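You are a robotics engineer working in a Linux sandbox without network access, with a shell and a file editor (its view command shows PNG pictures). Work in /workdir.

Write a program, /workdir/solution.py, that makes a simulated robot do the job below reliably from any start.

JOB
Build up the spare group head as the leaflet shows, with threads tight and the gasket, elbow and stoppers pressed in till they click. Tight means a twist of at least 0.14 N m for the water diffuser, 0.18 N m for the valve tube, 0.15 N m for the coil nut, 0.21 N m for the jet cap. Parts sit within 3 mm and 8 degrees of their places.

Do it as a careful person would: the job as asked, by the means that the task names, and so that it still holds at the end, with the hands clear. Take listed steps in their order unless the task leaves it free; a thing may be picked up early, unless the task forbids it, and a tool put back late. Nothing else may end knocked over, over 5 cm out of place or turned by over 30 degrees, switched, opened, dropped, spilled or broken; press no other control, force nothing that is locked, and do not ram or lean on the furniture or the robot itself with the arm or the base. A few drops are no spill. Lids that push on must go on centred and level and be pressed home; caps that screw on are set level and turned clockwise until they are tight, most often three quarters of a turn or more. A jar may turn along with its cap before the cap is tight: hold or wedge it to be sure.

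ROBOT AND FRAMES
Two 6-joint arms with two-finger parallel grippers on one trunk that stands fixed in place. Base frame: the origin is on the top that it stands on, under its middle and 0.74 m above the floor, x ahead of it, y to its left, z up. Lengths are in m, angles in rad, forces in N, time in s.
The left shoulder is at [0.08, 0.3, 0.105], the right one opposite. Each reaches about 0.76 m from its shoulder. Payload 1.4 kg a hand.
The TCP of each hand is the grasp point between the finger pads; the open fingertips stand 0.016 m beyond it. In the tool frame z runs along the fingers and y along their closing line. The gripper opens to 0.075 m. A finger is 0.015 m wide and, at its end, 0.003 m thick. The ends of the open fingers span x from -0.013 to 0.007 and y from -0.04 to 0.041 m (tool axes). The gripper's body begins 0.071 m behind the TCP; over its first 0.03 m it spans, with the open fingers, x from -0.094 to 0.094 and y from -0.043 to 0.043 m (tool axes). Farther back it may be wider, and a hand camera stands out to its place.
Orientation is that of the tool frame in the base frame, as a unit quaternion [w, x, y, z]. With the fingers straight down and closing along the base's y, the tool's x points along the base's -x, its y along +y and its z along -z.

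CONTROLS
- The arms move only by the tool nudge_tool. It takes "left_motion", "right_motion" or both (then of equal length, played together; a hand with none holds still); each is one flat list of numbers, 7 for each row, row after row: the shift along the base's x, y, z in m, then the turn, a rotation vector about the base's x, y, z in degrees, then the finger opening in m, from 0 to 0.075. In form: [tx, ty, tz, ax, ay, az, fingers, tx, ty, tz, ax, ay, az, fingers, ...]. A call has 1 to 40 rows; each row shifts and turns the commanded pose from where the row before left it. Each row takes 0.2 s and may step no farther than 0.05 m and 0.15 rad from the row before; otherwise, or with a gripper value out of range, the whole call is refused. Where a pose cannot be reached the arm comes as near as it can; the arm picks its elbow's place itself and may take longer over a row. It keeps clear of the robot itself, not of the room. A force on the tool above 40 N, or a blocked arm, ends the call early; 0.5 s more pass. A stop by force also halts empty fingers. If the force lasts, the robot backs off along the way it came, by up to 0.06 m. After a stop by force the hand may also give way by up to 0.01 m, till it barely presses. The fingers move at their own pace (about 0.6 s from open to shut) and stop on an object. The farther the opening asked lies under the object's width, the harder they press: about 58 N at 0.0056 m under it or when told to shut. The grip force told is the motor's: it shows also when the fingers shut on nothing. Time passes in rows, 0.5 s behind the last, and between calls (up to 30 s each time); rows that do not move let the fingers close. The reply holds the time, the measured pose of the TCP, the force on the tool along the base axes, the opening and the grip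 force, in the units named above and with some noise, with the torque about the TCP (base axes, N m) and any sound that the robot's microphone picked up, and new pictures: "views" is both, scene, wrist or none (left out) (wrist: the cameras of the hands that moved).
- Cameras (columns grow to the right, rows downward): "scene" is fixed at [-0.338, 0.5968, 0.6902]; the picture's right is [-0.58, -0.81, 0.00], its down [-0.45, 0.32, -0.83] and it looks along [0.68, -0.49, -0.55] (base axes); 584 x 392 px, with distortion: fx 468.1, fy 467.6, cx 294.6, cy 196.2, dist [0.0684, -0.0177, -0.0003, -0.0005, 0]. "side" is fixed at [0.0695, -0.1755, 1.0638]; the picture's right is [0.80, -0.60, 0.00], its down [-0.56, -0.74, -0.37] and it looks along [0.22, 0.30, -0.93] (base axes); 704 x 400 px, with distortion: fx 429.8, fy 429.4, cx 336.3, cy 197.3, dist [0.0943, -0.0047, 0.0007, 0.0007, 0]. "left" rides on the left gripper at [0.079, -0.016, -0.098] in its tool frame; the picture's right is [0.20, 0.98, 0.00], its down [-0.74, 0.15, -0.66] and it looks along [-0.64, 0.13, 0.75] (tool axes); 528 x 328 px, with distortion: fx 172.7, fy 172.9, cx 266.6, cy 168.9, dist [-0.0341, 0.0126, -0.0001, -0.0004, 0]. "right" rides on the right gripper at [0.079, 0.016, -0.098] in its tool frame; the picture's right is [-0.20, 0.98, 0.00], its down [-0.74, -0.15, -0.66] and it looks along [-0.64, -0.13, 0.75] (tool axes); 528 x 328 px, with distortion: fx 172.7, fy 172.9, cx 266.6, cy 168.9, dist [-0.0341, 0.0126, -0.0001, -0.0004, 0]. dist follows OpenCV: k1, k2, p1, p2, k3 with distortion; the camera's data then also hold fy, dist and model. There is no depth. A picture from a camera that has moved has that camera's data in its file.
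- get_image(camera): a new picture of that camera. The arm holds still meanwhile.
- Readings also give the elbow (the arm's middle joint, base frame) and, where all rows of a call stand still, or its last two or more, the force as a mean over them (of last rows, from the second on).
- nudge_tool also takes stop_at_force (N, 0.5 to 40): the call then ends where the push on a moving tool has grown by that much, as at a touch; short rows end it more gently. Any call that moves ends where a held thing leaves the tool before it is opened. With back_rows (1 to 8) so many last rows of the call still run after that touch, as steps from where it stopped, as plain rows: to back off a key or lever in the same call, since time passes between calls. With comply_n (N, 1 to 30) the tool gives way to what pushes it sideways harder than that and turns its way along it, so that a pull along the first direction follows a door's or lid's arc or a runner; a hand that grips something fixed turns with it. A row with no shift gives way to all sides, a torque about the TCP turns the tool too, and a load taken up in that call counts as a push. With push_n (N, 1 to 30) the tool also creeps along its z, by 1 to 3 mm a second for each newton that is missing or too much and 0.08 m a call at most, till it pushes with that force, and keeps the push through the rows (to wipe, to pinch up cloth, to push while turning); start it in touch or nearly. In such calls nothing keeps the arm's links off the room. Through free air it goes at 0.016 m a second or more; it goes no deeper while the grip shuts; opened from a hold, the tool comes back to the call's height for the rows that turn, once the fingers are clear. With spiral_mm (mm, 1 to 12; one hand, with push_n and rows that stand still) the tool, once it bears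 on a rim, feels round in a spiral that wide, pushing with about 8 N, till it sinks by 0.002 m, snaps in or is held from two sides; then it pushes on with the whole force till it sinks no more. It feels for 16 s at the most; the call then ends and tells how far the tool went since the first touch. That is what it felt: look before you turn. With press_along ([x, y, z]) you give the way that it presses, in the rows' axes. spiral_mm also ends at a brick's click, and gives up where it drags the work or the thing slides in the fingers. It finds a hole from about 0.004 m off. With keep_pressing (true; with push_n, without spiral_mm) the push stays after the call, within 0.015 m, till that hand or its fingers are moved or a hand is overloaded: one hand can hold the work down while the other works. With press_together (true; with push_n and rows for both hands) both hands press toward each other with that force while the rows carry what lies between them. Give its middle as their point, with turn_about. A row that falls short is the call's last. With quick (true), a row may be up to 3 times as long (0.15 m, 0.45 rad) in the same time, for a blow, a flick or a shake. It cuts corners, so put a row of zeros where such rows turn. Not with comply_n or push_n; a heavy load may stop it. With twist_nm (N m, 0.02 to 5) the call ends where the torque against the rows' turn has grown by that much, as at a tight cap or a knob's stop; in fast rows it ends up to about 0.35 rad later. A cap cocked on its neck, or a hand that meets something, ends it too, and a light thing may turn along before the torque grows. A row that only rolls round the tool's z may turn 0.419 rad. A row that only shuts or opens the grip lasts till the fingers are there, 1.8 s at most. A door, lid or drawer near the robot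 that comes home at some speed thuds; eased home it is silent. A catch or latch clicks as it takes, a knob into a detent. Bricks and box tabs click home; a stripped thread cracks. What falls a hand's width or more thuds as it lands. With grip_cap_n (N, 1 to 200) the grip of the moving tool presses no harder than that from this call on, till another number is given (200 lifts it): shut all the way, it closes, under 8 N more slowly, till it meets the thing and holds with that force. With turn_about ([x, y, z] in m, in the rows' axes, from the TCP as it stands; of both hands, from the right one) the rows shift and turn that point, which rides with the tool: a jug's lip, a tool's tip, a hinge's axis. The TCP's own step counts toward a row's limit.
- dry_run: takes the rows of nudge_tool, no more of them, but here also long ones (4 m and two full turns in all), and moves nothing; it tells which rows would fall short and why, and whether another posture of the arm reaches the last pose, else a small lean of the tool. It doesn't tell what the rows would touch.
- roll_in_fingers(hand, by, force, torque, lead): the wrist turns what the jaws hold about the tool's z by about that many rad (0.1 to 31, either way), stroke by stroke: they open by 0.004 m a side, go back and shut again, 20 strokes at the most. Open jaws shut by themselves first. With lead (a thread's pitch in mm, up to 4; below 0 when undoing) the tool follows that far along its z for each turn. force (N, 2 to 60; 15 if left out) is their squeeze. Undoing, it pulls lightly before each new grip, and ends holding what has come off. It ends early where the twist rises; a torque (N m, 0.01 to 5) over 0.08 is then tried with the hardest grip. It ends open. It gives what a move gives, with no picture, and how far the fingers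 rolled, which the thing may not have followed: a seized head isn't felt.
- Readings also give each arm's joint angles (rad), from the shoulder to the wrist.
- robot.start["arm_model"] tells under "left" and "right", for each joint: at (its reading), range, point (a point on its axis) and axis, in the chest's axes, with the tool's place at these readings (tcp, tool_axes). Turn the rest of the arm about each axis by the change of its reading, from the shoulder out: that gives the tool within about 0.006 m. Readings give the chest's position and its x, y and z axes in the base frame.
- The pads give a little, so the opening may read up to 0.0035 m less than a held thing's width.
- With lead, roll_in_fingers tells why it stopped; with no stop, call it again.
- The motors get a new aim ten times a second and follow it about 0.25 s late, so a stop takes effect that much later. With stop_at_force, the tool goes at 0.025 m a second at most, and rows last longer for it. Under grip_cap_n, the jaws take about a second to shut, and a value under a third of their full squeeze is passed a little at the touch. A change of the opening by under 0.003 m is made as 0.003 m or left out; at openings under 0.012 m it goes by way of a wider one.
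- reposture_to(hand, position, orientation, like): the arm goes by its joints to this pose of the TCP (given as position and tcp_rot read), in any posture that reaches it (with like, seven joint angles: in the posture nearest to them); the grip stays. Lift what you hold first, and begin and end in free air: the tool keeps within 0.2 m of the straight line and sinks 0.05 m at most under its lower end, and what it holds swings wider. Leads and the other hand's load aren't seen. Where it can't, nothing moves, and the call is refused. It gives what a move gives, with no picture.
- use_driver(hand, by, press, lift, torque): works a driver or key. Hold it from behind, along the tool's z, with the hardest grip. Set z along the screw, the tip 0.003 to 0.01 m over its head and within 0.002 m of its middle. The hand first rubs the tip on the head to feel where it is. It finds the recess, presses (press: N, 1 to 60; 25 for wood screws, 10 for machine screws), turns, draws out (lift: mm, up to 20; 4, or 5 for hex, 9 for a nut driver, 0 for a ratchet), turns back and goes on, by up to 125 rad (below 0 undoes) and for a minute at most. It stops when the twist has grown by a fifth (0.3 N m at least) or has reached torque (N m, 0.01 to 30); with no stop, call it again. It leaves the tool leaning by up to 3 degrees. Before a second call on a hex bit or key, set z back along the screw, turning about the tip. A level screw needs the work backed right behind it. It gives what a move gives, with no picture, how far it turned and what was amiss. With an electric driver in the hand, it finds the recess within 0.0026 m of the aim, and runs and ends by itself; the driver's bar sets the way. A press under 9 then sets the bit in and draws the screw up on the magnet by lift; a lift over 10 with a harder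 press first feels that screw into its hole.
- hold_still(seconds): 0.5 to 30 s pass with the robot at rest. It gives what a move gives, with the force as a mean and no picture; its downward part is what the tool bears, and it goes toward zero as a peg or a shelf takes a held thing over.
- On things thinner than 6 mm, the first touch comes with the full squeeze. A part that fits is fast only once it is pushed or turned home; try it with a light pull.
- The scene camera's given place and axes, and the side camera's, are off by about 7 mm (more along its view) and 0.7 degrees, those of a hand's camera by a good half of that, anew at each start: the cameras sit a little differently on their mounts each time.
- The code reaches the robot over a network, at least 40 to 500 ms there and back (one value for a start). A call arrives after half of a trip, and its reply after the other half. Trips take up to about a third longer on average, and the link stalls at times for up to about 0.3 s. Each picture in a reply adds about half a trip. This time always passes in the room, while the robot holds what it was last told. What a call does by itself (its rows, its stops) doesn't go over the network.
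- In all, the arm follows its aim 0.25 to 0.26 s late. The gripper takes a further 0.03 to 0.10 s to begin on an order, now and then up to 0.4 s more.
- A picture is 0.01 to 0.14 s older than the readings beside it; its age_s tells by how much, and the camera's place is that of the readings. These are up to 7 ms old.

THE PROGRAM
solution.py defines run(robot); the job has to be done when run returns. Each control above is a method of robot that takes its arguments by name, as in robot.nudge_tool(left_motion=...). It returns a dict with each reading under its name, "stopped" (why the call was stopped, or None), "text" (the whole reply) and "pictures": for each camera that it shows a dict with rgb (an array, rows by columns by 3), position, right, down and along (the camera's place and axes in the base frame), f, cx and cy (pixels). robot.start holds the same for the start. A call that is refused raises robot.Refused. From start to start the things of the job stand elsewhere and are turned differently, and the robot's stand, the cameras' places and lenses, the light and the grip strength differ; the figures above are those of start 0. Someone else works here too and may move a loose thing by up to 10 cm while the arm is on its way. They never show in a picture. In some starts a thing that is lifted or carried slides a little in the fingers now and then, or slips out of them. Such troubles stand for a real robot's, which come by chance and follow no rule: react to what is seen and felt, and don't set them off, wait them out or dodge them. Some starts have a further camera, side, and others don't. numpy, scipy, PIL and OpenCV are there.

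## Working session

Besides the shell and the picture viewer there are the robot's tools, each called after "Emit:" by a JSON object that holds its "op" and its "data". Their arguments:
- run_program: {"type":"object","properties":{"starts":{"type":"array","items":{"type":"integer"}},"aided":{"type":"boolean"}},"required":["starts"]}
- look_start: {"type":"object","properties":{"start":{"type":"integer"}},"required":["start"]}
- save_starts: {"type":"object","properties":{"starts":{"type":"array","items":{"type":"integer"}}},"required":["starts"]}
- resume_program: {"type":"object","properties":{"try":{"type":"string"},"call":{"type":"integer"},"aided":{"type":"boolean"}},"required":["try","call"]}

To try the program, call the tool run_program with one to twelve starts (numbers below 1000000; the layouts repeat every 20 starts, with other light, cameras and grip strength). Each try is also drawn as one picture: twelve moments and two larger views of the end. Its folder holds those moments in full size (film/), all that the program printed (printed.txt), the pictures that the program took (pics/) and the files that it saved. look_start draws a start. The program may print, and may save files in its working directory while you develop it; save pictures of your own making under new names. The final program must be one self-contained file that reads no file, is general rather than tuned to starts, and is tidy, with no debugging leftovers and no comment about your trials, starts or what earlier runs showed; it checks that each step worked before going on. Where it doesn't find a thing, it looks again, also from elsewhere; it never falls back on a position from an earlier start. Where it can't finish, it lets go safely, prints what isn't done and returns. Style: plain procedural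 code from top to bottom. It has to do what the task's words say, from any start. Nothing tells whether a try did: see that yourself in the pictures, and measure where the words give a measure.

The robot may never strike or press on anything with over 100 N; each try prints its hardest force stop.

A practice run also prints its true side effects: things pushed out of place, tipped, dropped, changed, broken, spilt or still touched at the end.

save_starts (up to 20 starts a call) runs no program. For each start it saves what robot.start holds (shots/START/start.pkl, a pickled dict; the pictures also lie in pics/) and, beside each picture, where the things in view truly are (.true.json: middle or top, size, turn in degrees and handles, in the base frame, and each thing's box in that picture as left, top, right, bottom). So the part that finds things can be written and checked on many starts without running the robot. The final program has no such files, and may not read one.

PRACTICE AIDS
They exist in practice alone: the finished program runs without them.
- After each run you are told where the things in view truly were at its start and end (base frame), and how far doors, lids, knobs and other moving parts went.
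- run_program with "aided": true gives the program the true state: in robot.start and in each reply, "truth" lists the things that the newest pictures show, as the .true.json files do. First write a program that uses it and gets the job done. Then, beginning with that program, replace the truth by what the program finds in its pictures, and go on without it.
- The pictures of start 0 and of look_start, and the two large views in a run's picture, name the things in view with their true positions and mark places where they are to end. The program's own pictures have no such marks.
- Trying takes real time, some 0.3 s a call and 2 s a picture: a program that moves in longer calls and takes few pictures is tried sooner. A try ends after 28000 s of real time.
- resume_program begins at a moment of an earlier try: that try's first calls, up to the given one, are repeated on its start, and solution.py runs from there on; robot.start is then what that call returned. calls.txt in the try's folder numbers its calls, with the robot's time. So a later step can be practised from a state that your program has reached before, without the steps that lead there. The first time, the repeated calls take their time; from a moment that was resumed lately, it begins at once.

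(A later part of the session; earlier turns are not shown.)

```bash
cd /workdir; cat dev/src/d_pictures.py dev/src/e_room.py
```

```text
# ---------------------------------------------------------------- pictures

def new_view(hand, reply):
    picture = reply["pictures"][hand.name]
    view = SimpleNamespace(
        hand=hand, pose=read_pose(hand), angles=read_angles(hand), width=opening(hand),
        focal=np.array([picture["f"], picture["fy"]]), centre=np.array([picture["cx"], picture["cy"]]),
        lens=np.array(picture["dist"]), image=(255 * (picture["rgb"] / 255) ** 0.7).astype("f4"), blockers=[])
    view.grain = grain_of(view.image)
    aim_view(view)
    return view


def place_view(view):
    view.mount = view.hand.camera @ twist(job.state[view.hand.mount])
    view.tool = true_pose(view.hand, view.pose, view.angles)
    view.camera = view.tool @ view.mount


def aim_view(view):
    """Places the picture's camera by the present calibration, and finds the gripper and the table in it."""
    place_view(view)
    mask = np.zeros(view.image.shape[:2], "u1")
    hulls = [np.add(hull, [0, view.width / 2, 0]) * [1, side, 1] for hull in FINGER_HULLS for side in (1, -1)]
    for hull in hulls + [GRIPPER_HULL]:
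        corners = pixels(view, moved(inv(view.mount), hull))
        cv2.fillConvexPoly(mask, cv2.convexHull(np.round(corners).astype("i4")), 1)
    mask[:2], mask[-2:], mask[:, :2], mask[:, -2:] = 1, 1, 1, 1
    view.free = cv2.dilate(mask, np.ones((3, 3), "u1")) == 0
    if view.hand.tint is not None:
        tint = chroma(cv2.GaussianBlur(view.image, (0, 0), 0.7)) - view.hand.tint
        view.table = (150 * np.clip(1.2 - norm(tint, axis=2) / 0.17, 0, 1)).astype("f4")


def look(hand, *goals, rest=2, **options):
    return new_view(hand, move(hand, *goals, rest=rest, views="wrist", **options))


def grain_of(image):
    """A map of the picture's edges: the direction doubled as a complex number, the size up to one."""
    smooth = cv2.GaussianBlur(image, (0, 0), 0.6)
    across, down = (cv2.Scharr(smooth, cv2.CV_32F, k, 1 - k, scale=1 / 32) for k in (1, 0))
    energy = (across ** 2 + down ** 2).sum(2)
    floor = 9 + 3 * np.median(energy)
    return ((across + 1j * down) ** 2).sum(2) / (cv2.dilate(energy, np.ones((3, 3))) + floor)


def pixels(view, points):
    """Where points, given in the camera's frame, show in the picture."""
    depth = np.maximum(points[..., 2], 1e-3)
    x, y = points[..., 0] / depth, points[..., 1] / depth
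    square = np.minimum(x * x + y * y, 6)
    k1, k2, p1, p2, k3 = view.lens
    gain = 1 + square * (k1 + square * (k2 + square * k3))
    bent = np.stack([x * gain + 2 * p1 * x * y + p2 * (square + 2 * x * x),
                     y * gain + p1 * (square + 2 * y * y) + 2 * p2 * x * y], -1)
    return np.clip(bent * view.focal + view.centre, -3000, 3000)


def project(view, points):
    return pixels(view, moved(inv(view.camera), points))


def sample(image, spots, how=cv2.INTER_LINEAR):
    flat = np.asarray(spots, "f4").reshape(-1, 2)
    rows = np.resize(flat, (len(flat) // 1024 + 1, 1024, 2))
    found = cv2.remap(image, rows, None, how, borderMode=cv2.BORDER_REPLICATE)
    return found.reshape(-1, *image.shape[2:])[:len(flat)].reshape(*spots.shape[:-1], *image.shape[2:])


def nearest(image, spots):
    index = np.clip(spots + 0.5, 0, np.array(image.shape[1::-1]) - 1).astype(int)
    return image[index[..., 1], index[..., 0]]


def outline(view, shape, pose, spacing=2):
    """The shape's edges that the camera can see, as points and directions in the shape's frame."""
    eye = (inv(pose) @ view.camera)[:3, 3]
    step = max(0.8, spacing * norm(eye) / view.focal[0])
    edges = np.vstack([piece for solid in shape for piece in solid_edges(solid, eye, step)])
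    edges = edges[~hidden(shape, eye, edges[:, :3])]
    return edges[visible(view, moved(pose, edges[:, :3]), shape)]


def visible(view, points, own=None):
    """Which of the points none of the picture's blockers hides, apart from their own shape."""
    flat = points.reshape(-1, 3)
    clear = np.ones(len(flat), bool)
    for shape, pose in view.blockers:
        if shape is not own:
            clear &= ~hidden(shape, (inv(pose) @ view.camera)[:3, 3], moved(inv(pose), flat), 1)
    return clear.reshape(points.shape[:-1])


def trace(view, edges, into_camera):
    """The edge points' pixels and their normals in the picture."""
    points = edges[:, :3] @ np.swapaxes(into_camera[..., :3, :3], -1, -2) + into_camera[..., None, :3, 3]
    spots = pixels(view, points)
    along = pixels(view, points + 0.2 * edges[:, 3:] @ np.swapaxes(into_camera[..., :3, :3], -1, -2)) - spots
    along /= norm(along, axis=-1, keepdims=True) + 1e-9
    return points, spots, along[..., ::-1] * [-1, 1]


def agreement(view, edges, into_camera, free):
    """For each pose, how well the picture's edges agree with these, summed, and how many are in view."""
    _, spots, normals = trace(view, edges, into_camera)
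    seen = nearest(free, spots)
    grain = sample(view.grain.view("f4").reshape(*free.shape, 2), spots)
    doubled = normals[..., 0] ** 2 - normals[..., 1] ** 2, 2 * normals[..., 0] * normals[..., 1]
    return (seen * (grain[..., 0] * doubled[0] + grain[..., 1] * doubled[1])).sum(-1), seen.sum(-1)


def silhouette(view, shape, pose):
    """Where the shape's first solid borders on the table, as the camera sees it: points on the table."""
    eye, solid = (inv(pose) @ view.camera)[:3, 3], shape[0]
    top = eye[:2] + (solid.corners - eye[:2]) * eye[2] / (eye[2] - solid.high)
    foot = solid.corners - np.sign(solid.corners) * (TAPER if shape is TRAY else 0)
    hull = cv2.convexHull(np.vstack([top, foot]).astype("f4"))[:, 0]
    step = 3 * norm(eye) / view.focal[0]
    edges = np.vstack([line([*a, 0], [*b, 0], step) for a, b in zip(np.roll(hull, 1, 0), hull) if norm(a - b) > 2])
    return edges[~hidden(shape[1:], eye, edges[:, :3], 2) & visible(view, moved(pose, edges[:, :3]))]


def edge_equations(view, image, edges, into_camera, reach, free):
    """Normal equations for a twist of the shape that lays its edges on the nearest ones in the image, and the
    number of edge points that found one. In an image of one channel only edges that rise outward count."""
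    points, spots, normals = trace(view, edges, into_camera)
    seen = nearest(free, spots)
    edges, points, spots, normals = edges[seen], points[seen], spots[seen], normals[seen]
    if len(edges) < 3:
        return np.zeros((6, 6)), np.zeros(6), 0, 0
    offsets = np.arange(-reach - 1, reach + 1.1, 0.5)
    across = spots[:, None] + normals[:, None] * offsets[:, None]
    profile = sum(sample(image, across + k * normals[:, None, ::-1] * [-1, 1], cv2.INTER_CUBIC)
                  for k in (-0.7, 0, 0.7)) / 3
    slope = profile[:, 2:] - profile[:, :-2]
    slope = norm(slope, axis=2) if image.ndim == 3 else np.maximum(slope, 0)
    before, here, after, offsets = slope[:, :-2], slope[:, 1:-1], slope[:, 2:], offsets[2:-2]
    merit = (here > before) * (here >= after) * np.minimum(here, 60) ** 0.5 * np.exp(-(offsets / reach) ** 2)
    best = np.arange(len(edges)), merit.argmax(1)
    bend = np.minimum(before[best] - 2 * here[best] + after[best], -1e-6)
    miss = offsets[best[1]] + np.clip(0.25 * (before[best] - after[best]) / bend, -0.5, 0.5)
    weight = (merit[best] > 0) * np.clip((here[best] - 3) / 20, 0, 1) / (1 + (4 * miss / reach) ** 2) / 0.7 ** 2
    pull = np.stack([((pixels(view, points + 0.1 * axis) - spots) * normals).sum(1) / 0.1
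                     for axis in into_camera[:3, :3].T], 1)
    slopes = np.c_[pull, np.cross(edges[:, :3], pull)]
    return slopes.T @ (slopes * weight[:, None]), slopes.T @ (weight * miss), weight.sum() * 0.7 ** 2, len(edges)


def by_edges(view, shape, pose, reach):
    return edge_equations(view, view.image, outline(view, shape, pose), inv(view.camera) @ pose, reach, view.free)


def by_colour(view, shape, pose, reach):
    return edge_equations(view, view.table, silhouette(view, shape, pose), inv(view.camera) @ pose, reach, view.free)


def fit(views, shape, guess, doubt, reaches=(3, 2, 2, 1.5, 1.5), start=None, method=by_edges):
    """Lays a shape on the pictures. Returns its pose, the covariance and how well the edges agree."""
    pose, belief = guess if start is None else start, inv(doubt)
    for reach in reaches:
        square, pull = belief.copy(), -belief @ untwist(inv(guess) @ pose)
        for view in views:
            more = method(view, shape, pose, reach)
            square, pull = square + more[0], pull + more[1]
        pose = pose @ twist(np.linalg.solve(square, pull))
    if method is by_edges:
        total, count = np.ravel(scores(views, shape, pose, [pose]))
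    else:
        total, count = more[2:]
    return SimpleNamespace(pose=pose, doubt=inv(square), total=total, count=count, match=total / (count + 10))


def scores(views, shape, typical, poses, spacing=2):
    """The agreement and the count of edge points for many poses that look much like the typical one."""
    total, count = np.zeros(len(poses)), np.zeros(len(poses))
    for view in views:
        edges = outline(view, shape, typical, spacing)
        for first in range(0, len(poses) * (len(edges) > 0), 500):
            more = agreement(view, edges, inv(view.camera) @ np.array(poses[first:first + 500]), view.free)
            total[first:first + 500] += more[0]
            count[first:first + 500] += more[1]
    return total, count


def seek(views, shape, guess, xs, ys, yaws=(0,), zs=(0,), spacing=2):
    """The best of a grid of poses around the guess."""
    poses = [guess @ at(*offset) for offset in grid(xs, ys, zs, yaws)]
    total, count = scores(views, shape, guess, poses, spacing)
    return poses[np.argmax(total / np.sqrt(count + 10))]


def span(half, step):
    return step * np.arange(-round(half / step), round(half / step) + 1)


# ---------------------------------------------------------------- calibration

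BODIES = {"head": slice(32, 35), "left tray": slice(35, 38), "right tray": slice(38, 41)}
JITTER = spread(0.6, 0.6, 0.6, 0.27, 0.27, 0.22)


def start_calibration():
    arm = np.r_[np.radians([1, 1, 1, 1.5, 1.5, 2]), 1.5, 1.5, 2.5, 3, 2.7, 2.7, 4.5, np.radians([0.3] * 3)]
    job.state, job.doubt = np.zeros(41), np.diag(np.r_[arm, arm, np.ones(9)] ** 2)
    drift = arm * np.r_[[0.03] * 10, np.zeros(6)]
    job.drift = np.diag(np.r_[drift, drift, [0.1, 0.1, 0.0005] * 3] ** 2)


def body_pose(body):
    x, y, yaw = job.state[BODIES[body]]
    return at(x, y, 0, np.degrees(yaw))


def put_body(body, pose, sigma, angle):
    """Sets a body's place afresh, with this doubt in mm and degrees."""
    rows = BODIES[body]
    job.state[rows] = *pose[:2, 3], np.radians(yaw_of(pose))
    job.doubt[rows], job.doubt[:, rows] = 0, 0
    job.doubt[rows, rows] = np.diag([sigma, sigma, np.radians(angle)]) ** 2


def learn(slopes, prior, change, posterior):
    """Takes a fitted twist, whose prior was that of the state plus noise, into the state."""
    gain = job.doubt @ slopes.T @ inv(prior)
    job.state = job.state + gain @ change
    job.doubt = job.doubt - gain @ (prior - posterior) @ gain.T


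def finger_edges(hand, width):
    pieces = []
    for side in (1, -1):
        for start, end in FINGER_EDGES[:2 if side == -hand.side and width < 70 else 3]:
            edges = line(np.add(start, [0, width / 2, 0]), np.add(end, [0, width / 2, 0]), 2.5)
            pieces.append(edges * [1, side, 1, 1, side, 1])
    return np.vstack(pieces)


def calibrate_mount(hand, views):
    """Finds where the camera sits on the gripper, from the outline of the fingers."""
    everywhere = np.ones_like(views[0].free)
    mounts = np.array([hand.camera @ at(*offset) for offset in grid(span(9, 1), span(9, 1), span(14, 2))])
    merit = sum(agreement(view, finger_edges(hand, view.width)[::3], inv(mounts), everywhere)[0] for view in views)
    mount, belief = mounts[merit.argmax()], inv(spread(2.7, 2.7, 4.5, 0.3, 0.3, 0.3))
    for reach in (3, 2, 2, 1.5, 1.5, 1.5):
        square, pull, across = belief.copy(), -belief @ untwist(inv(hand.camera) @ mount), -carry_twist(mount)
        for view in views:
            more = edge_equations(view, view.image, finger_edges(hand, view.width), inv(mount), reach, everywhere)
            square += across.T @ more[0] @ across * 2 / len(views)
            pull += across.T @ more[1] * 2 / len(views)
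        mount = mount @ twist(np.linalg.solve(square, pull))
    job.state[hand.mount] = untwist(inv(hand.camera) @ mount)
    job.doubt[hand.mount, hand.mount] = inv(square) + spread(0.2, 0.2, 0.3, 0.02, 0.02, 0.02)


def body_doubt(view, body):
    """How the body's pose, as it appears in the picture, depends on the state, and its covariance besides."""
    hand, into = view.hand, inv(body_pose(body))
    slopes = np.zeros((6, len(job.state)))
    joints = chain(hand, view.angles + job.state[hand.errors][:6])[1]
    slopes[:, hand.errors] = -carry_twist(into) @ np.c_[joints, np.eye(6, 3), np.r_[view.tool[:3, 2], 0, 0, 0]]
    slopes[:, hand.mount] = -carry_twist(into @ view.camera)
    slopes[:2, BODIES[body]], slopes[5, BODIES[body]] = into[:2, :3] * [1, 1, 0], [0, 0, 1]
    noise = carry_twist(into @ view.tool)
    return slopes, noise @ JITTER @ noise.T


def observe(view, body):
    """Fits a body in one picture and learns from it. Returns the shift from where things near it are believed to be
    to where this camera sees them, or None if the body is not there."""
    job.doubt = job.doubt + job.drift
    place_view(view)
    slopes, noise = body_doubt(view, body)
    prior = slopes @ job.doubt @ slopes.T + 2 * noise
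    found = fit([view], body_shape(body), body_pose(body), prior, (8, 5, 3, 2), method=by_colour)
    if body == "head":
        fits = [fit([view], built(), body_pose(body), prior, start=start) for start in (body_pose(body), found.pose)]
        found = max(fits, key=lambda one: one.total)
    change = untwist(inv(body_pose(body)) @ found.pose)
    OBSERVED(view, body, found, change, change @ inv(prior) @ change)  #dev
    if found.match < 0.2 or change @ inv(prior) @ change > 100:
        return None
    seen = inv(view.camera) @ found.pose
    learn(slopes, prior, change, found.doubt)
    place_view(view)
    return view.camera @ seen @ inv(body_pose(body))

# ---------------------------------------------------------------- the room
# Obstacles are kept as a map of heights. job.ground holds the furniture; the head, the trays and the parts are
# drawn on it, and the map is widened by three margins: for the fingertips, the fingers and the rest of the hand.

CELL, CORNER, CELLS = 2, np.array([-200, -800]), (800, 420)
MARGINS = np.array([2, 5, 11])


def cells(points):
    return (np.asarray(points)[..., :2] - CORNER) / CELL


def rim_points(solid):
    corners = circle(solid.middle, solid.radius, 0, 5)[:, :2] if solid.corners is None else solid.corners
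    return out_of_solid(solid, np.array([[*corner, z] for corner in corners for z in (solid.low, solid.high)]))


def built():
    """The head's shape with the parts that are on it."""
    return HEAD + job.added


def loose(*without):
    """The shapes and poses of the parts that lie about."""
    return [(SHAPES[part.name], part.pose) for part in job.parts
            if part.pose is not None and not any(part is other for other in without)]


def partner(hand):
    return job.hands[hand is job.hands[0]]


def map_room(hand, *without, least=0):
    """Draws the map afresh for this hand, without these parts."""
    heights = np.zeros(CELLS, "f4")
    for body in ("left tray", "right tray"):
        rim = np.round(cells(moved(body_pose(body), rim_points(TRAY[0])[::2]) * 0.98 + body_pose(body)[:3, 3] * 0.02))
        cv2.fillConvexPoly(heights, rim.astype("i4"), FLOOR)
        cv2.polylines(heights, [rim.astype("i4")], True, TRAY[0].high, 2)
    things = [(built(), body_pose("head")), (ROBOT, at()), (PARKED, at(*parking(partner(hand))[:2, 3]))]
    solids = [moved(pose, rim_points(solid)) for shape, pose in things + loose(*without) for solid in shape]
    for points in sorted(solids, key=lambda points: points[:, 2].max()):
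        cv2.fillConvexPoly(heights, cv2.convexHull(np.round(cells(points)).astype("i4")), points[:, 2].max())
    heights = np.maximum(np.maximum(heights, least), job.ground)
    job.heights = np.array([cv2.dilate(heights, round_kernel(2 * margin)) + margin - 2 for margin in MARGINS])


def round_kernel(size):
    return cv2.getStructuringElement(cv2.MORPH_ELLIPSE, (int(size) // CELL | 1,) * 2)


def hand_points(hand, width):
    """Points all over the hand, in the tool's frame, each with the number of its margin."""
    points = []
    for z in (15, 11, 8, 2, -4, -12, -20, -30, -40, -50, -62):
        front, back = np.interp(z, [-66, -36, 7, 15], [-92, -47, -7.5, -2]), np.interp(z, [10, 15], [7.5, 2])
        thick = np.interp(z, [-62, -16, 16], [27, 7.6, 3.3])
        points += [[x, side * (width / 2 + y), z, z < -4] for side in (1, -1)
                   for x in np.linspace(front, back, 3 - int(front) // 20)
                   for y in (0, np.interp(x, [front, max(front + 1, -8)], [3 + max(0, -z - 40), thick]))]
    body = grid(np.linspace(-94, 10, 6), np.linspace(-1, 1, 5) * max(43, width / 2 + 28), [-68, -104], [2])
    camera = grid([60, 80, 100], np.array([-23, 0, 23]) - 16 * hand.side, [-88, -128], [2])
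    return np.vstack([points, body, camera])


def clearance(hand, poses, width, least_margin=0, load=None):
    """How high the hand, the wrist and the load stay above the map in each of these poses."""
    points = hand_points(hand, width)
    if load is not None:
        points = np.vstack([points, np.c_[load, np.zeros(len(load))]])
    motors = (arm_shape(hand, poses)[1][:, :, None] + [52, 52, 38] * np.vstack([np.eye(3)[:2], -np.eye(3)]))
    places = np.hstack([points[:, :3] @ np.swapaxes(poses[:, :3, :3], 1, 2) + poses[:, None, :3, 3],
                        motors.reshape(len(poses), -1, 3)])
    margin = np.r_[np.maximum(points[:, 3], least_margin), [2] * 10].astype(int)
    index = np.clip(cells(places) + 0.5, 0, np.array(CELLS[::-1]) - 1).astype(int)
    return (places[..., 2] - job.heights[margin, index[..., 1], index[..., 0]]).min(1)


def load_points(hand):
    if hand.held is not None:
        return moved(hand.held.grip, np.vstack([rim_points(solid) for solid in SHAPES[hand.held.name]]))


def polar(hand, radius, swing, z, lean):
    return posture([*hand.base + radius * rotation([0, 0, np.radians(swing)])[:2, 0], z], swing, lean)


def route(hand, goal, width, margin):
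    """The shortest way to the goal that keeps clear of everything, over two stops at the most."""
    start, load = where(hand), load_points(hand)
    stops = [raised(end, by) for end in (start, goal) for by in (25, 50, 80, 120)]
    stops += [polar(hand, radius, hand.side * swing, z, lean) for swing in range(-80, 61, 20)
              for radius, z, lean in ((200, 130, 0), (280, 120, 10), (360, 110, 15), (440, 110, 20), (520, 110, 30),
                                      (240, 190, 20), (320, 180, 25), (400, 180, 25), (480, 170, 30))]
    tightest = min(0.5, reach_margin(hand, [start, goal]).min() - 2)
    stops = [start, goal] + [stop for stop in stops if reach_margin(hand, stop)[0] > tightest + 1.5]
    room = clearance(hand, np.array(stops), width, margin, load)
    known = {}

    def passable(first, second):
        if first != second and (first, second) not in known:
            poses = np.array(steps(hand, stops[first], stops[second], 8))
            ends = [room[end] if end < 2 else 0 for end in (first, second)]
            near = [norm(poses[:, :2, 3] - stops[end][:2, 3], axis=1) < 6 for end in (first, second)]
            least = np.minimum(0, np.minimum(ends[0] * near[0], ends[1] * near[1]) - 3 * (near[0] | near[1]))
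            known[first, second] = (reach_margin(hand, poses).min() > tightest
                                    and (clearance(hand, poses, width, margin, load) >= least).all())
        return first == second or known[first, second]

    places = np.array([[*stop[:3, 3], *60 * stop[:2, 0]] for stop in stops])
    apart = norm(places[:, None] - places, axis=2) + 30 * (1 - np.eye(len(stops)))
    for pair in np.argsort(apart[0][:, None] + apart + apart[1], axis=None):
        first, second = divmod(pair, len(stops))
        if passable(0, first) and passable(second, 1) and passable(first, second):
            return [stops[stop] for stop in dict.fromkeys([first, second, 1]) if stop]
    return None


def parking(hand):
    return polar(hand, 240, 45 * hand.side, 170, 10)


def parked(hand):
    return norm(where(hand)[:3, 3] - parking(hand)[:3, 3]) < 30


def travel(hand, goal, width=None, alone=False, **options):
    """Takes the hand to the goal by a clear way, after parking the other one."""
    if not alone:
        park(partner(hand))
    widest = opening(hand) if width is None else max(width, opening(hand))
    for least, margin in ((32, 2), (0, 1)):
        map_room(hand, hand.held, least=least)
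        stops = route(hand, goal, widest, margin)
        if stops:
            note_sag(hand)
            return move(hand, *[stop for stop in stops[:-1] for _ in range(2)], goal, width=width, **options)
    raise Trouble("no clear way for the %s arm" % hand.name)


def park(hand):
    if not parked(hand):
        travel(hand, parking(hand), alone=True)


def strain(hand, poses, width, rise):
    """How awkward each tool pose is, with the way down to it from this height; inf where it is impossible."""
    cost = np.zeros(len(poses))
    for height in np.linspace(0, rise, 2 + int(rise / 20)):
        lifted = at(z=height) @ poses
        margin, room = reach_margin(hand, lifted), clearance(hand, lifted, width)
        spare = clearance(hand, at(z=8) @ lifted, width + 6, 1)
        cost = np.maximum(cost, np.where((margin > 1.5) & (room > 0), 0, np.inf)
                          + np.maximum(7 - margin, 0) + np.clip(5 - spare, 0, 20) / 3)
    angles = np.degrees(arm_shape(hand, poses)[0])
    lean = np.degrees(np.arccos(np.clip(-poses[:, 2, 2], -1, 1)))
    return cost + np.abs(angles[:, 4]) / 15 + (angles[:, 5] / 60) ** 2 + lean / 16 + (lean / 14) ** 2
```

```bash
cd /workdir; cat dev/src/f_survey.py dev/src/f_tracing.py
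```

```text
# ---------------------------------------------------------------- finding the head and the trays

# Where the left hand looks from: x, y, z, heading, lean, opening. The right hand does the mirror image.
LOOKOUTS = [(300, 300, 140, 0, 0, 75), (270, 460, 150, 0, 0, 75), (250, 480, 150, 70, 0, 75), (245, 330, 140, 20, 0, 30),
            (300, 360, 130, -85, 0, 75), (290, 170, 130, -100, 0, 75), (270, 140, 140, 0, 0, 75),
            (230, 100, 110, -40, 25, 30), (200, 100, 130, 20, 0, 75), (290, 260, 160, 40, 15, 75)]


def chroma(colours):
    """Green against red and blue against green, whatever the brightness."""
    return np.diff(np.log(colours + 8), axis=-1)


def map_points(z, every=2):
    rows, columns = np.mgrid[:CELLS[0]:every, :CELLS[1]:every]
    return np.dstack([CORNER[0] + CELL * columns, CORNER[1] + CELL * rows, z + 0 * rows])


def glimpse(view, points, farthest=520):
    """The picture's colours at these points, and how much each counts."""
    ahead = moved(inv(view.camera), points)
    spots = pixels(view, ahead)
    distance = norm(ahead, axis=-1)
    weight = nearest(view.free, spots) * (ahead[..., 2] > 0.4 * distance) * (distance < farthest) * (250 / distance) ** 3
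    return sample(view.image, spots), weight


def learn_tint(hand, views):
    """Notes the table's colour, which is the greenest around, as this hand's camera shows it."""
    points = grid(np.arange(120, 380, 8), np.arange(-500, 500, 8), [0])
    tints = np.vstack([chroma(colours[weight > 0]) for colours, weight in (glimpse(view, points) for view in views)])
    green = tints[:, 0] - tints[:, 1]
    hand.tint = np.median(tints[green > np.percentile(green, 70)], axis=0)
    for _ in range(3):
        hand.tint = np.median(tints[norm(tints - hand.tint, axis=1) < 0.06], axis=0)


def table_and_blue(view, points):
    """Whether the points look like the table, whether like the trays and the head's plate, and their weights."""
    colours, weight = glimpse(view, points)
    tint = chroma(colours) - view.hand.tint
    return norm(tint, axis=-1) < 0.075, (tint[..., 1] > 0.11) & (tint[..., 0] > -0.17), weight


def colour_maps(views):
    total = np.zeros((3, *map_points(0).shape[:2]), "f4")
    for view in views:
        table, blue, weight = table_and_blue(view, map_points(4))
        total += weight * np.array([table, blue, 1 + 0 * weight])
    return total[:2] / (total[2] + 0.05), total[2] / (total[2] + 0.05)


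def best_rectangle(inside, around, halves, allowed):
    """The pose of the rectangle that is best filled by one map and framed by the other."""
    offsets = 2 * CELL * np.dstack(np.mgrid[-42:43, -42:43][::-1])
    best = -np.inf, None
    for yaw in range(-90, 90, 4):
        beyond = (np.abs(offsets @ at(yaw=yaw)[:2, :2]) - halves).max(2)
        kernels = [mask / mask.sum() for mask in (beyond < 0, (beyond > 0) & (beyond < 20))]
        merit = allowed * (cv2.filter2D(inside, -1, kernels[0]) + cv2.filter2D(around, -1, kernels[1]) / 2)
        cell = np.unravel_index(merit.argmax(), merit.shape)
        best = max(best, (merit[cell], at(*map_points(0)[cell], yaw)), key=lambda choice: choice[0])
    return best[1]


def body_shape(body):
    return built() if body == "head" else TRAY


def in_sight(view, body):
    """How much of the body the picture shows, weighted by how near it is."""
    corners = body_shape(body)[0].corners
    points = grid(*np.linspace(corners.min(0), corners.max(0), 9).T, [10])
    return np.minimum(glimpse(view, moved(body_pose(body), points))[1], 1).mean()


def adjust(views, bodies, method, reaches):
    """Fits the calibration and the bodies' places to all the pictures at once."""
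    belief, before = inv(job.doubt), job.state
    for reach in reaches:
        square, pull = belief.copy(), belief @ (before - job.state)
        for view in views:
            place_view(view)
            for body in bodies:
                if in_sight(view, body) > 0.05:
                    slopes, noise = body_doubt(view, body)
                    more = method(view, body_shape(body), body_pose(body), reach)
                    share = slopes.T @ inv(more[0] @ noise + np.eye(6) * max(1, reach / 2) ** 2 * 4)
                    square, pull = square + share @ more[0] @ slopes, pull + share @ more[1]
        job.state = job.state + np.linalg.solve(square, pull)
    job.doubt = inv(square)
    for view in views:
        place_view(view)


def likeness(views, body, pose, method):
    """How well a body that is put at this pose can be laid on the three pictures that show it best."""
    total = 0
    put_body(body, pose, 10, 4)
    for view in sorted(views, key=lambda view: -in_sight(view, body))[:3]:
        slopes, noise = body_doubt(view, body)
        total += fit([view], body_shape(body), pose, slopes @ job.doubt @ slopes.T + noise, (25, 20, 12, 8, 5, 3), method=method).total
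    return total


def find_bodies(views, bodies, radius):
    """Finds these bodies afresh, this far from where they were: roughly by colour, then exactly by their edges."""
    (table, blue), known = colour_maps(views)
    points, filled = map_points(0), known - table + blue / 2
    near = (points[..., 0] > 150) & (points[..., 0] < 420)
    for body, side in (("left tray", 1), ("right tray", -1), ("head", 0)):
        if body in bodies:
            allowed = near & (side * points[..., 1] > 60 if side else np.abs(points[..., 1]) < 300)
            allowed &= norm(points - body_pose(body)[:3, 3], axis=2) < radius
            rough = best_rectangle(blue if side else filled, table, body_shape(body)[0].corners.max(0), allowed)
            ways = [rough, rough @ at(yaw=90)][:1 + abs(side)]
            put_body(body, max(ways, key=lambda pose: likeness(views, body, pose, by_colour)), 15, 6)
        filled[(np.abs(moved(inv(body_pose(body)), points)[..., :2]) < TRAY[0].corners.max(0)).all(2)] = 0
    adjust(views, bodies, by_colour, (30, 25, 20, 15, 10, 7, 5, 4, 3))
    if "head" in bodies:
        near = [view for view in views if in_sight(view, "head") > 0.15]
        ways = [sum(fit([view], built(), body_pose("head") @ at(yaw=yaw), spread(2, 2, 2, 0.5, 0.5, 0.5)).total
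                    for view in near) for yaw in (0, 180)]
        job.state[BODIES["head"]][2] += np.pi * np.argmax(ways)
        adjust(near, ["head"], by_edges, (3, 2, 2))
    for view in views:
        place_view(view)


def within(body, points, grow=0):
    half = body_shape(body)[0].corners.max(0)
    return (np.abs(moved(inv(body_pose(body)), points)[..., :2]) < half + grow).all(-1)


def map_ground(views):
    """Maps the furniture: whatever else covers the table, and the bench that begins behind its far edge."""
    points, votes = map_points(0, 1), 0
    for view in views:
        table, _, weight = table_and_blue(view, points)
        votes += table * np.minimum(weight, 0.5)
    table = cv2.morphologyEx((votes > 0.3).astype("u1"), cv2.MORPH_OPEN, round_kernel(10))
    _, labels, sizes, _ = cv2.connectedComponentsWithStats(table)
    table = labels == 1 + sizes[1:, cv2.CC_STAT_AREA].argmax()
    x, y = points[..., 0], points[..., 1]
    ends = [np.median((x * table).max(1)[np.abs(y[:, 0] - middle) < 150]) for middle in (-200, 200)]
    beyond = x - np.mean(ends) - y * (ends[1] - ends[0]) / 400
    covered = ~table & (beyond < 0) & (x > 130) & ~np.any([within(body, points, 8) for body in BODIES], axis=0)
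    covered = cv2.dilate(cv2.morphologyEx(covered.astype("u1"), cv2.MORPH_OPEN, round_kernel(50)), round_kernel(10))
    inside = CELL * cv2.distanceTransform(covered, cv2.DIST_L2, 3)
    job.ground = np.maximum(covered * np.clip(38 + inside / 2, 48, 105), 400 * (beyond > 22)).astype("f4")
    job.bare = (job.ground == 0) & (beyond < 0) & (x > 110)


def steady(view):
    """Shifts the picture's camera a little, so that the bodies in it lie exactly where they are known to be."""
    belief, tool, shift = inv(2 * JITTER), view.tool, np.zeros(6)
    bodies = [body for body in BODIES if in_sight(view, body) > 0.05]
    for reach in (5, 3, 2):
        square, pull = belief.copy(), -belief @ shift
        for body in bodies:
            across = -carry_twist(inv(body_pose(body)) @ view.tool)
            more = by_colour(view, body_shape(body), body_pose(body), reach)
            square, pull = square + across.T @ more[0] @ across / 2, pull + across.T @ more[1] / 2
        shift += np.linalg.solve(square, pull)
        view.tool = tool @ twist(shift)
        view.camera = view.tool @ view.mount


def best_views(views, place, most=5):
    points = place + grid([-12, 12], [-12, 12], [12])
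    weights = [(glimpse(view, points)[1] * visible(view, points)).mean() for view in views]
    return [views[index] for index in np.argsort(weights)[::-1][:most] if weights[index] > 0.2]


# ---------------------------------------------------------------- finding the parts

MIDDLE = np.array([280, 0, 0])
LIKELY, SURE = 0.36, 0.55


def height_of(name):
    return max(solid.high for solid in SHAPES[name] if solid.frame is None)


def girth_of(name):
    return max(solid.radius for solid in SHAPES[name])


def period_of(name):
    """After how many degrees a part looks the same again; nought if it is round."""
    return next(360 if how.keyed else how.turn for how in LEAFLET if how.name == name)


def support(points):
    """The height of what a part would stand on."""
    return np.select([within("head", points), within("left tray", points) | within("right tray", points)],
                     [HEAD[0].high, FLOOR], 0)


def hue(views, name, poses):
    """How well the colours fit the part's own in each pose, from nought to one."""
    solid, own = SHAPES[name][0], np.array(TINTS.get(name, PLAIN))
    radius = (solid.hole + solid.radius) / 2 if solid.hole else solid.radius * (0.75 if name == "valve tube" else 0.4)
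    spots = circle(solid.middle, radius, solid.high - 1, 99)[::2, :3]
    points = spots @ np.swapaxes(poses[:, :3, :3], 1, 2) + poses[:, None, :3, 3]
    total, count = np.zeros(len(poses)), 1
    for view in views:
        colours, weight = glimpse(view, points)
        weight = weight * visible(view, points)
        miss = norm(chroma(colours) - view.hand.tint - own, axis=-1) / (0.05 + 0.3 * norm(own - PLAIN))
        total, count = total + ((weight > 0) * np.exp(-miss ** 2 / 2)).sum(1), count + (weight > 0).sum(1)
    return total / count


def resting(name, tilt):
    """The pose of a part that is tipped by this angle and rests on a level top, with its middle over the origin."""
    pose = twist([0, 0, 0, 0, np.radians(tilt), 0]) @ at(z=-height_of(name) / 2)
    return raised(pose, -min(moved(pose, rim_points(solid))[:, 2].min() for solid in SHAPES[name]))


def on_its_side(name):
    return resting(name, 98 if name == "valve tube" else 90)


def ways_to_rest(name, tumbled):
    """The poses in which a part may rest on a level top at the origin."""
    ways = [at(yaw=yaw) for yaw in {0: [0], 60: [0, 30], 360: [0, 22, 45, 67]}[period_of(name)]]
    if tumbled:
        return ([at(yaw=yaw) @ on_its_side(name) for yaw in range(0, 360, 15)]
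                + [way @ resting(name, 180) for way in ways if name in TOP_HEAVY])
    return ways + [at(z=PEG_TOP - FLOOR)] * (height_of(name) < 4)


def polish(views, name, pose, sigma=2):
    """Lays a part that rests at a known height on the pictures."""
    shape, period, standing = SHAPES[name], period_of(name), abs(pose[2, 2]) > 0.7
    place, turned = at(*pose[:3, 3]), at(*-pose[:3, 3]) @ pose
    yaws = wrap(np.arange(0, period or 1, 7.5), period or 1) if standing else span(10, 5)
    for _ in range(2):
        tries = [place @ at(*shift) @ turned for shift in grid(span(1.5 * sigma, 1), span(1.5 * sigma, 1))]
        total, count = scores(views, shape, place @ turned, tries, 3)
        place = at(*tries[np.argmax(total / np.sqrt(count + 10))][:3, 3])
        if len(yaws) == 1:
            break
        tries = [at(yaw=yaw) @ turned for yaw in yaws]
        turned = max(tries, key=lambda turn: np.subtract(*scores(views, shape, place @ turn, [place @ turn], 3) * np.c_[1, 0.1].T))
        yaws = span(5, 5)
    level = carry_twist(inv(turned))
    doubt = level @ spread(sigma, sigma, 0.5, 0.3, 0.3, 5 if period or not standing else 0.01) @ level.T
    found = fit(views, shape, place @ turned, doubt, (2, 1.5, 1.5))
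    found.merit = found.match + 0.35 * hue(views, name, found.pose[None])[0]
    return found


def either_way_up(views, name, pose):
    """Lays a part on the pictures; one that can stand on its head is tried both ways up."""
    poses = [pose]
    if name in TOP_HEAVY and abs(pose[2, 2]) > 0.7:
        poses.append(pose @ resting(name, 180))
    return max((polish(views, name, one) for one in poses), key=lambda found: found.total / np.sqrt(found.count + 10))


def vacant(part, places):
    """Whether the other parts leave room for this one at these places."""
    free = np.ones(len(places), bool)
    for other in job.parts:
        if other is not part and other.pose is not None:
            apart = norm(places[:, :2] - middle_of(other)[:2], axis=1)
            free &= apart > girth_of(other.name) * 0.8 + girth_of(part.name) * 0.7
    return free


def free_places(part, middle, radius):
    """The places near the middle where the part may stand."""
    places = grid(span(radius, 3), span(radius, 3), [0]) + [*middle[:2], 0]
    places = places[nearest(job.bare, cells(places))]
    places[:, 2] = support(places)
    barred = within("head", places, -8)
    if part.handled:
        barred = hidden(built()[1:], np.array([0, 0, 1e5]), moved(inv(body_pose("head")), places), 3)
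    return places[vacant(part, places) & ~barred]


def middle_of(part):
    return moved(part.pose, [0, 0, height_of(part.name) / 2])


def sightings(views, part, places, tumbled=False, most=5):
    """The likeliest poses of the part among these places, the best first."""
    shape, rough = SHAPES[part.name], []
    tiles, labels = np.unique(places[:, :2] // 75, axis=0, return_inverse=True)
    for label in range(len(tiles)):
        own = places[labels.ravel() == label]
        near = best_views(views, own.mean(0), 4)
        for way in ways_to_rest(part.name, tumbled) if near else []:
            poses = np.tile(way, (len(own), 1, 1))
            poses[:, :3, 3] += own
            colour = hue(near, part.name, poses)
            poses, colour = poses[colour > 0.12], colour[colour > 0.12]
            if len(poses):
                total, count = scores(near, shape, at(*own.mean(0)) @ way, poses, max(3, girth_of(part.name) / 3))
                merit = total / (count + 10) + 0.2 * colour
                rough += [(merit[index], poses[index]) for index in np.argsort(-merit)[:12]]
    found = []
    for _, pose in sorted(rough, key=lambda choice: -choice[0]):
        if len(found) < most and all(norm(pose[:3, 3] - other.pose[:3, 3]) > 7 for other in found):
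            found.append(either_way_up(best_views(views, pose[:3, 3]), part.name, pose))
    return sorted(found, key=lambda one: -one.merit)


def candidates(views, part, middle, radius):
    """The likeliest poses of the part near the middle, upright or tumbled, the best first."""
    places = free_places(part, middle, radius)
    found = sightings(views, part, places)
    if height_of(part.name) > girth_of(part.name) * 1.3 and (part.handled or not found or found[0].merit < SURE):
        found += sightings(views, part, places, tumbled=True)
    return sorted(found, key=lambda one: -one.merit)


def find_parts(views, parts):
    """Shares out the sightings among these parts so that they agree best all told."""
    offers = [(found, row) for row, part in enumerate(parts) for found in candidates(views, part, MIDDLE, 700)]
    offers = sorted((offer for offer in offers if offer[0].merit > LIKELY), key=lambda offer: -offer[0].merit)
    places = np.array([moved(found.pose, [0, 0, height_of(parts[row].name) / 2])[:2] for found, row in offers])
    merits, chosen = np.zeros((len(parts), len(offers))), {}
    for place, (found, row) in zip(places[::-1], offers[::-1]):
        site = np.argmax(norm(places - place, axis=1) < 16)
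        merits[row, site], chosen[row, site] = found.merit, found
    for row, site in sorted(zip(*linear_sum_assignment(-merits)), key=lambda pair: -merits[pair]):
        if merits[row, site] and vacant(parts[row], chosen[row, site].pose[None, :3, 3])[0]:
            parts[row].pose = chosen[row, site].pose
            FOUND(parts[row], chosen[row, site])  #dev


def prepare(views):
    """Makes the pictures ready for finding parts in them."""
    for view in views:
        steady(view)
        view.blockers = [(built(), body_pose("head"))]
    return views


def survey():
    """Looks the table over with both hands, calibrates them, and finds the head, the trays and the parts."""
    views = [new_view(hand, job.reply) for hand in job.hands]
    for hand in job.hands:
        own = []
        for x, y, z, heading, lean, width in LOOKOUTS:
            own.append(look(hand, posture([x, hand.side * y, z], hand.side * heading, lean), width=width, pace=45))
        move(hand, parking(hand), pace=45)
        calibrate_mount(hand, own[:5])
        for view in own:
            aim_view(view)
        learn_tint(hand, own)
        views += own
    for view in views:
        aim_view(view)
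    find_bodies(views, BODIES, 1000)
    map_ground(views)
    prepare(views)
    for names in BY_SIZE:
        find_parts(views, [part for part in job.parts if part.name in names])


def look_around(places, turns=(-70, 0, 70)):
    """Pictures of these places from several sides, each by the nearest empty hand."""
    views = []
    for place, turn in itertools.product(places, turns):
        hand = min(job.hands, key=lambda hand: (hand.held is not None, norm(place[:2] - hand.base)))
        radial = bearing(place[:2] - hand.base)
        choices = grid(np.arange(170, 520, 25), span(30, 7.5), place[2] + np.array([80, 100, 125, 155]), [-15, 0, 15, 30])
        poses = np.array([posture(polar(hand, out, radial + swing, z, 0)[:3, 3], radial + turn, lean)
                          for out, swing, z, lean in choices])
        ahead = (inv(poses @ hand.camera) @ [*place, 1])[:, :3]
        cost = norm(ahead, axis=1) + 250 * norm(ahead / norm(ahead, axis=1)[:, None] - [0, -0.3, 0.954], axis=1)
        map_room(hand, least=50)
        cost[~(reach_margin(hand, poses) > 3) | (clearance(hand, poses, 75, 2) < 5)] = np.inf
        if np.isfinite(cost.min()):
            views.append(new_view(hand, travel(hand, poses[cost.argmin()], 75, rest=2, views="wrist")))
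    return views


def find_again(body):
    """Finds a body that has been moved, and takes along the parts that were on it."""
    before = body_pose(body)
    riders = [part for part in job.parts if part.pose is not None and within(body, middle_of(part))]
    find_bodies(look_around(before[:3, 3] + grid([0], [-70, 70], [30])), [body], 140)
    if body != "head":
        put_body(body, body_pose(body) @ at(yaw=180 * (before[:2, 0] @ body_pose(body)[:2, 0] < 0)), 1.5, 0.7)
    for part in riders:
        part.pose = body_pose(body) @ inv(before) @ part.pose
    note("  found again", body, (body_pose(body) - before)[:2, 3].round(), round(yaw_of(inv(before) @ body_pose(body))))  #dev


def search_views(places):
    """Looks round these places, and goes after any body that is not where it was."""
    views = look_around([np.array([*place[:2], 15]) for place in places])
    for body in BODIES:
        showing = [view for view in views if in_sight(view, body) > 0.25]
        if showing and all(observe(view, body) is None for view in showing):
            find_again(body)
    return prepare(views)


def look_for(part):
    """Searches for a part ever more widely from where it was last, and looks closely at whatever resembles it."""
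    part.pose, last, best = None, part.last, SimpleNamespace(merit=LIKELY, pose=None)
    ring = last + np.array([[0, 130, 0], [0, -130, 0], [-100, 0, 0]])
    everywhere = grid([250], [-480, -330, -170, 0, 170, 330, 480], [0])
    for places, radius in (([last], 125), (ring, 250), (everywhere, 1000)):
        for found in candidates(search_views(places), part, last, radius)[:3]:
            place = found.pose[:3, 3]
            if len(places) == 1 and norm((place - last)[:2]) < 5:
                found.merit += 0.12
            elif found.merit > 0.3 and (len(places) > 1 or norm((place - last)[:2]) > 45):
                found = max(candidates(search_views([place]), part, place, 25), key=lambda one: one.merit, default=best)
            note("  candidate", found.pose if found.pose is None else found.pose[:3, 3].round(), "%.2f" % found.merit, true_local(part.name))  #dev
            best = max(best, found, key=lambda one: one.merit)
            if best.merit > SURE:
                break
        if best.merit > SURE:
            break
    if best.pose is None:
        raise Trouble("the %s is nowhere to be seen" % part.name)
    part.pose, part.seen_closely = best.pose, True
    FOUND(part, best)  #dev


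def sight_head(view):
    """Returns the head's pose as this picture shows it."""
    shift = observe(view, "head")
    if shift is None:
        believed = body_pose("head")
        put_body("head", seek([view], built(), believed, span(18, 2), span(18, 2), span(9, 1.5), spacing=6), 2, 1)
        shift = observe(view, "head")
        if shift is None:
            put_body("head", believed, 2, 1)
            job.head_lost = True
            raise Trouble("the head is not where it was")
    return shift @ body_pose("head")
```

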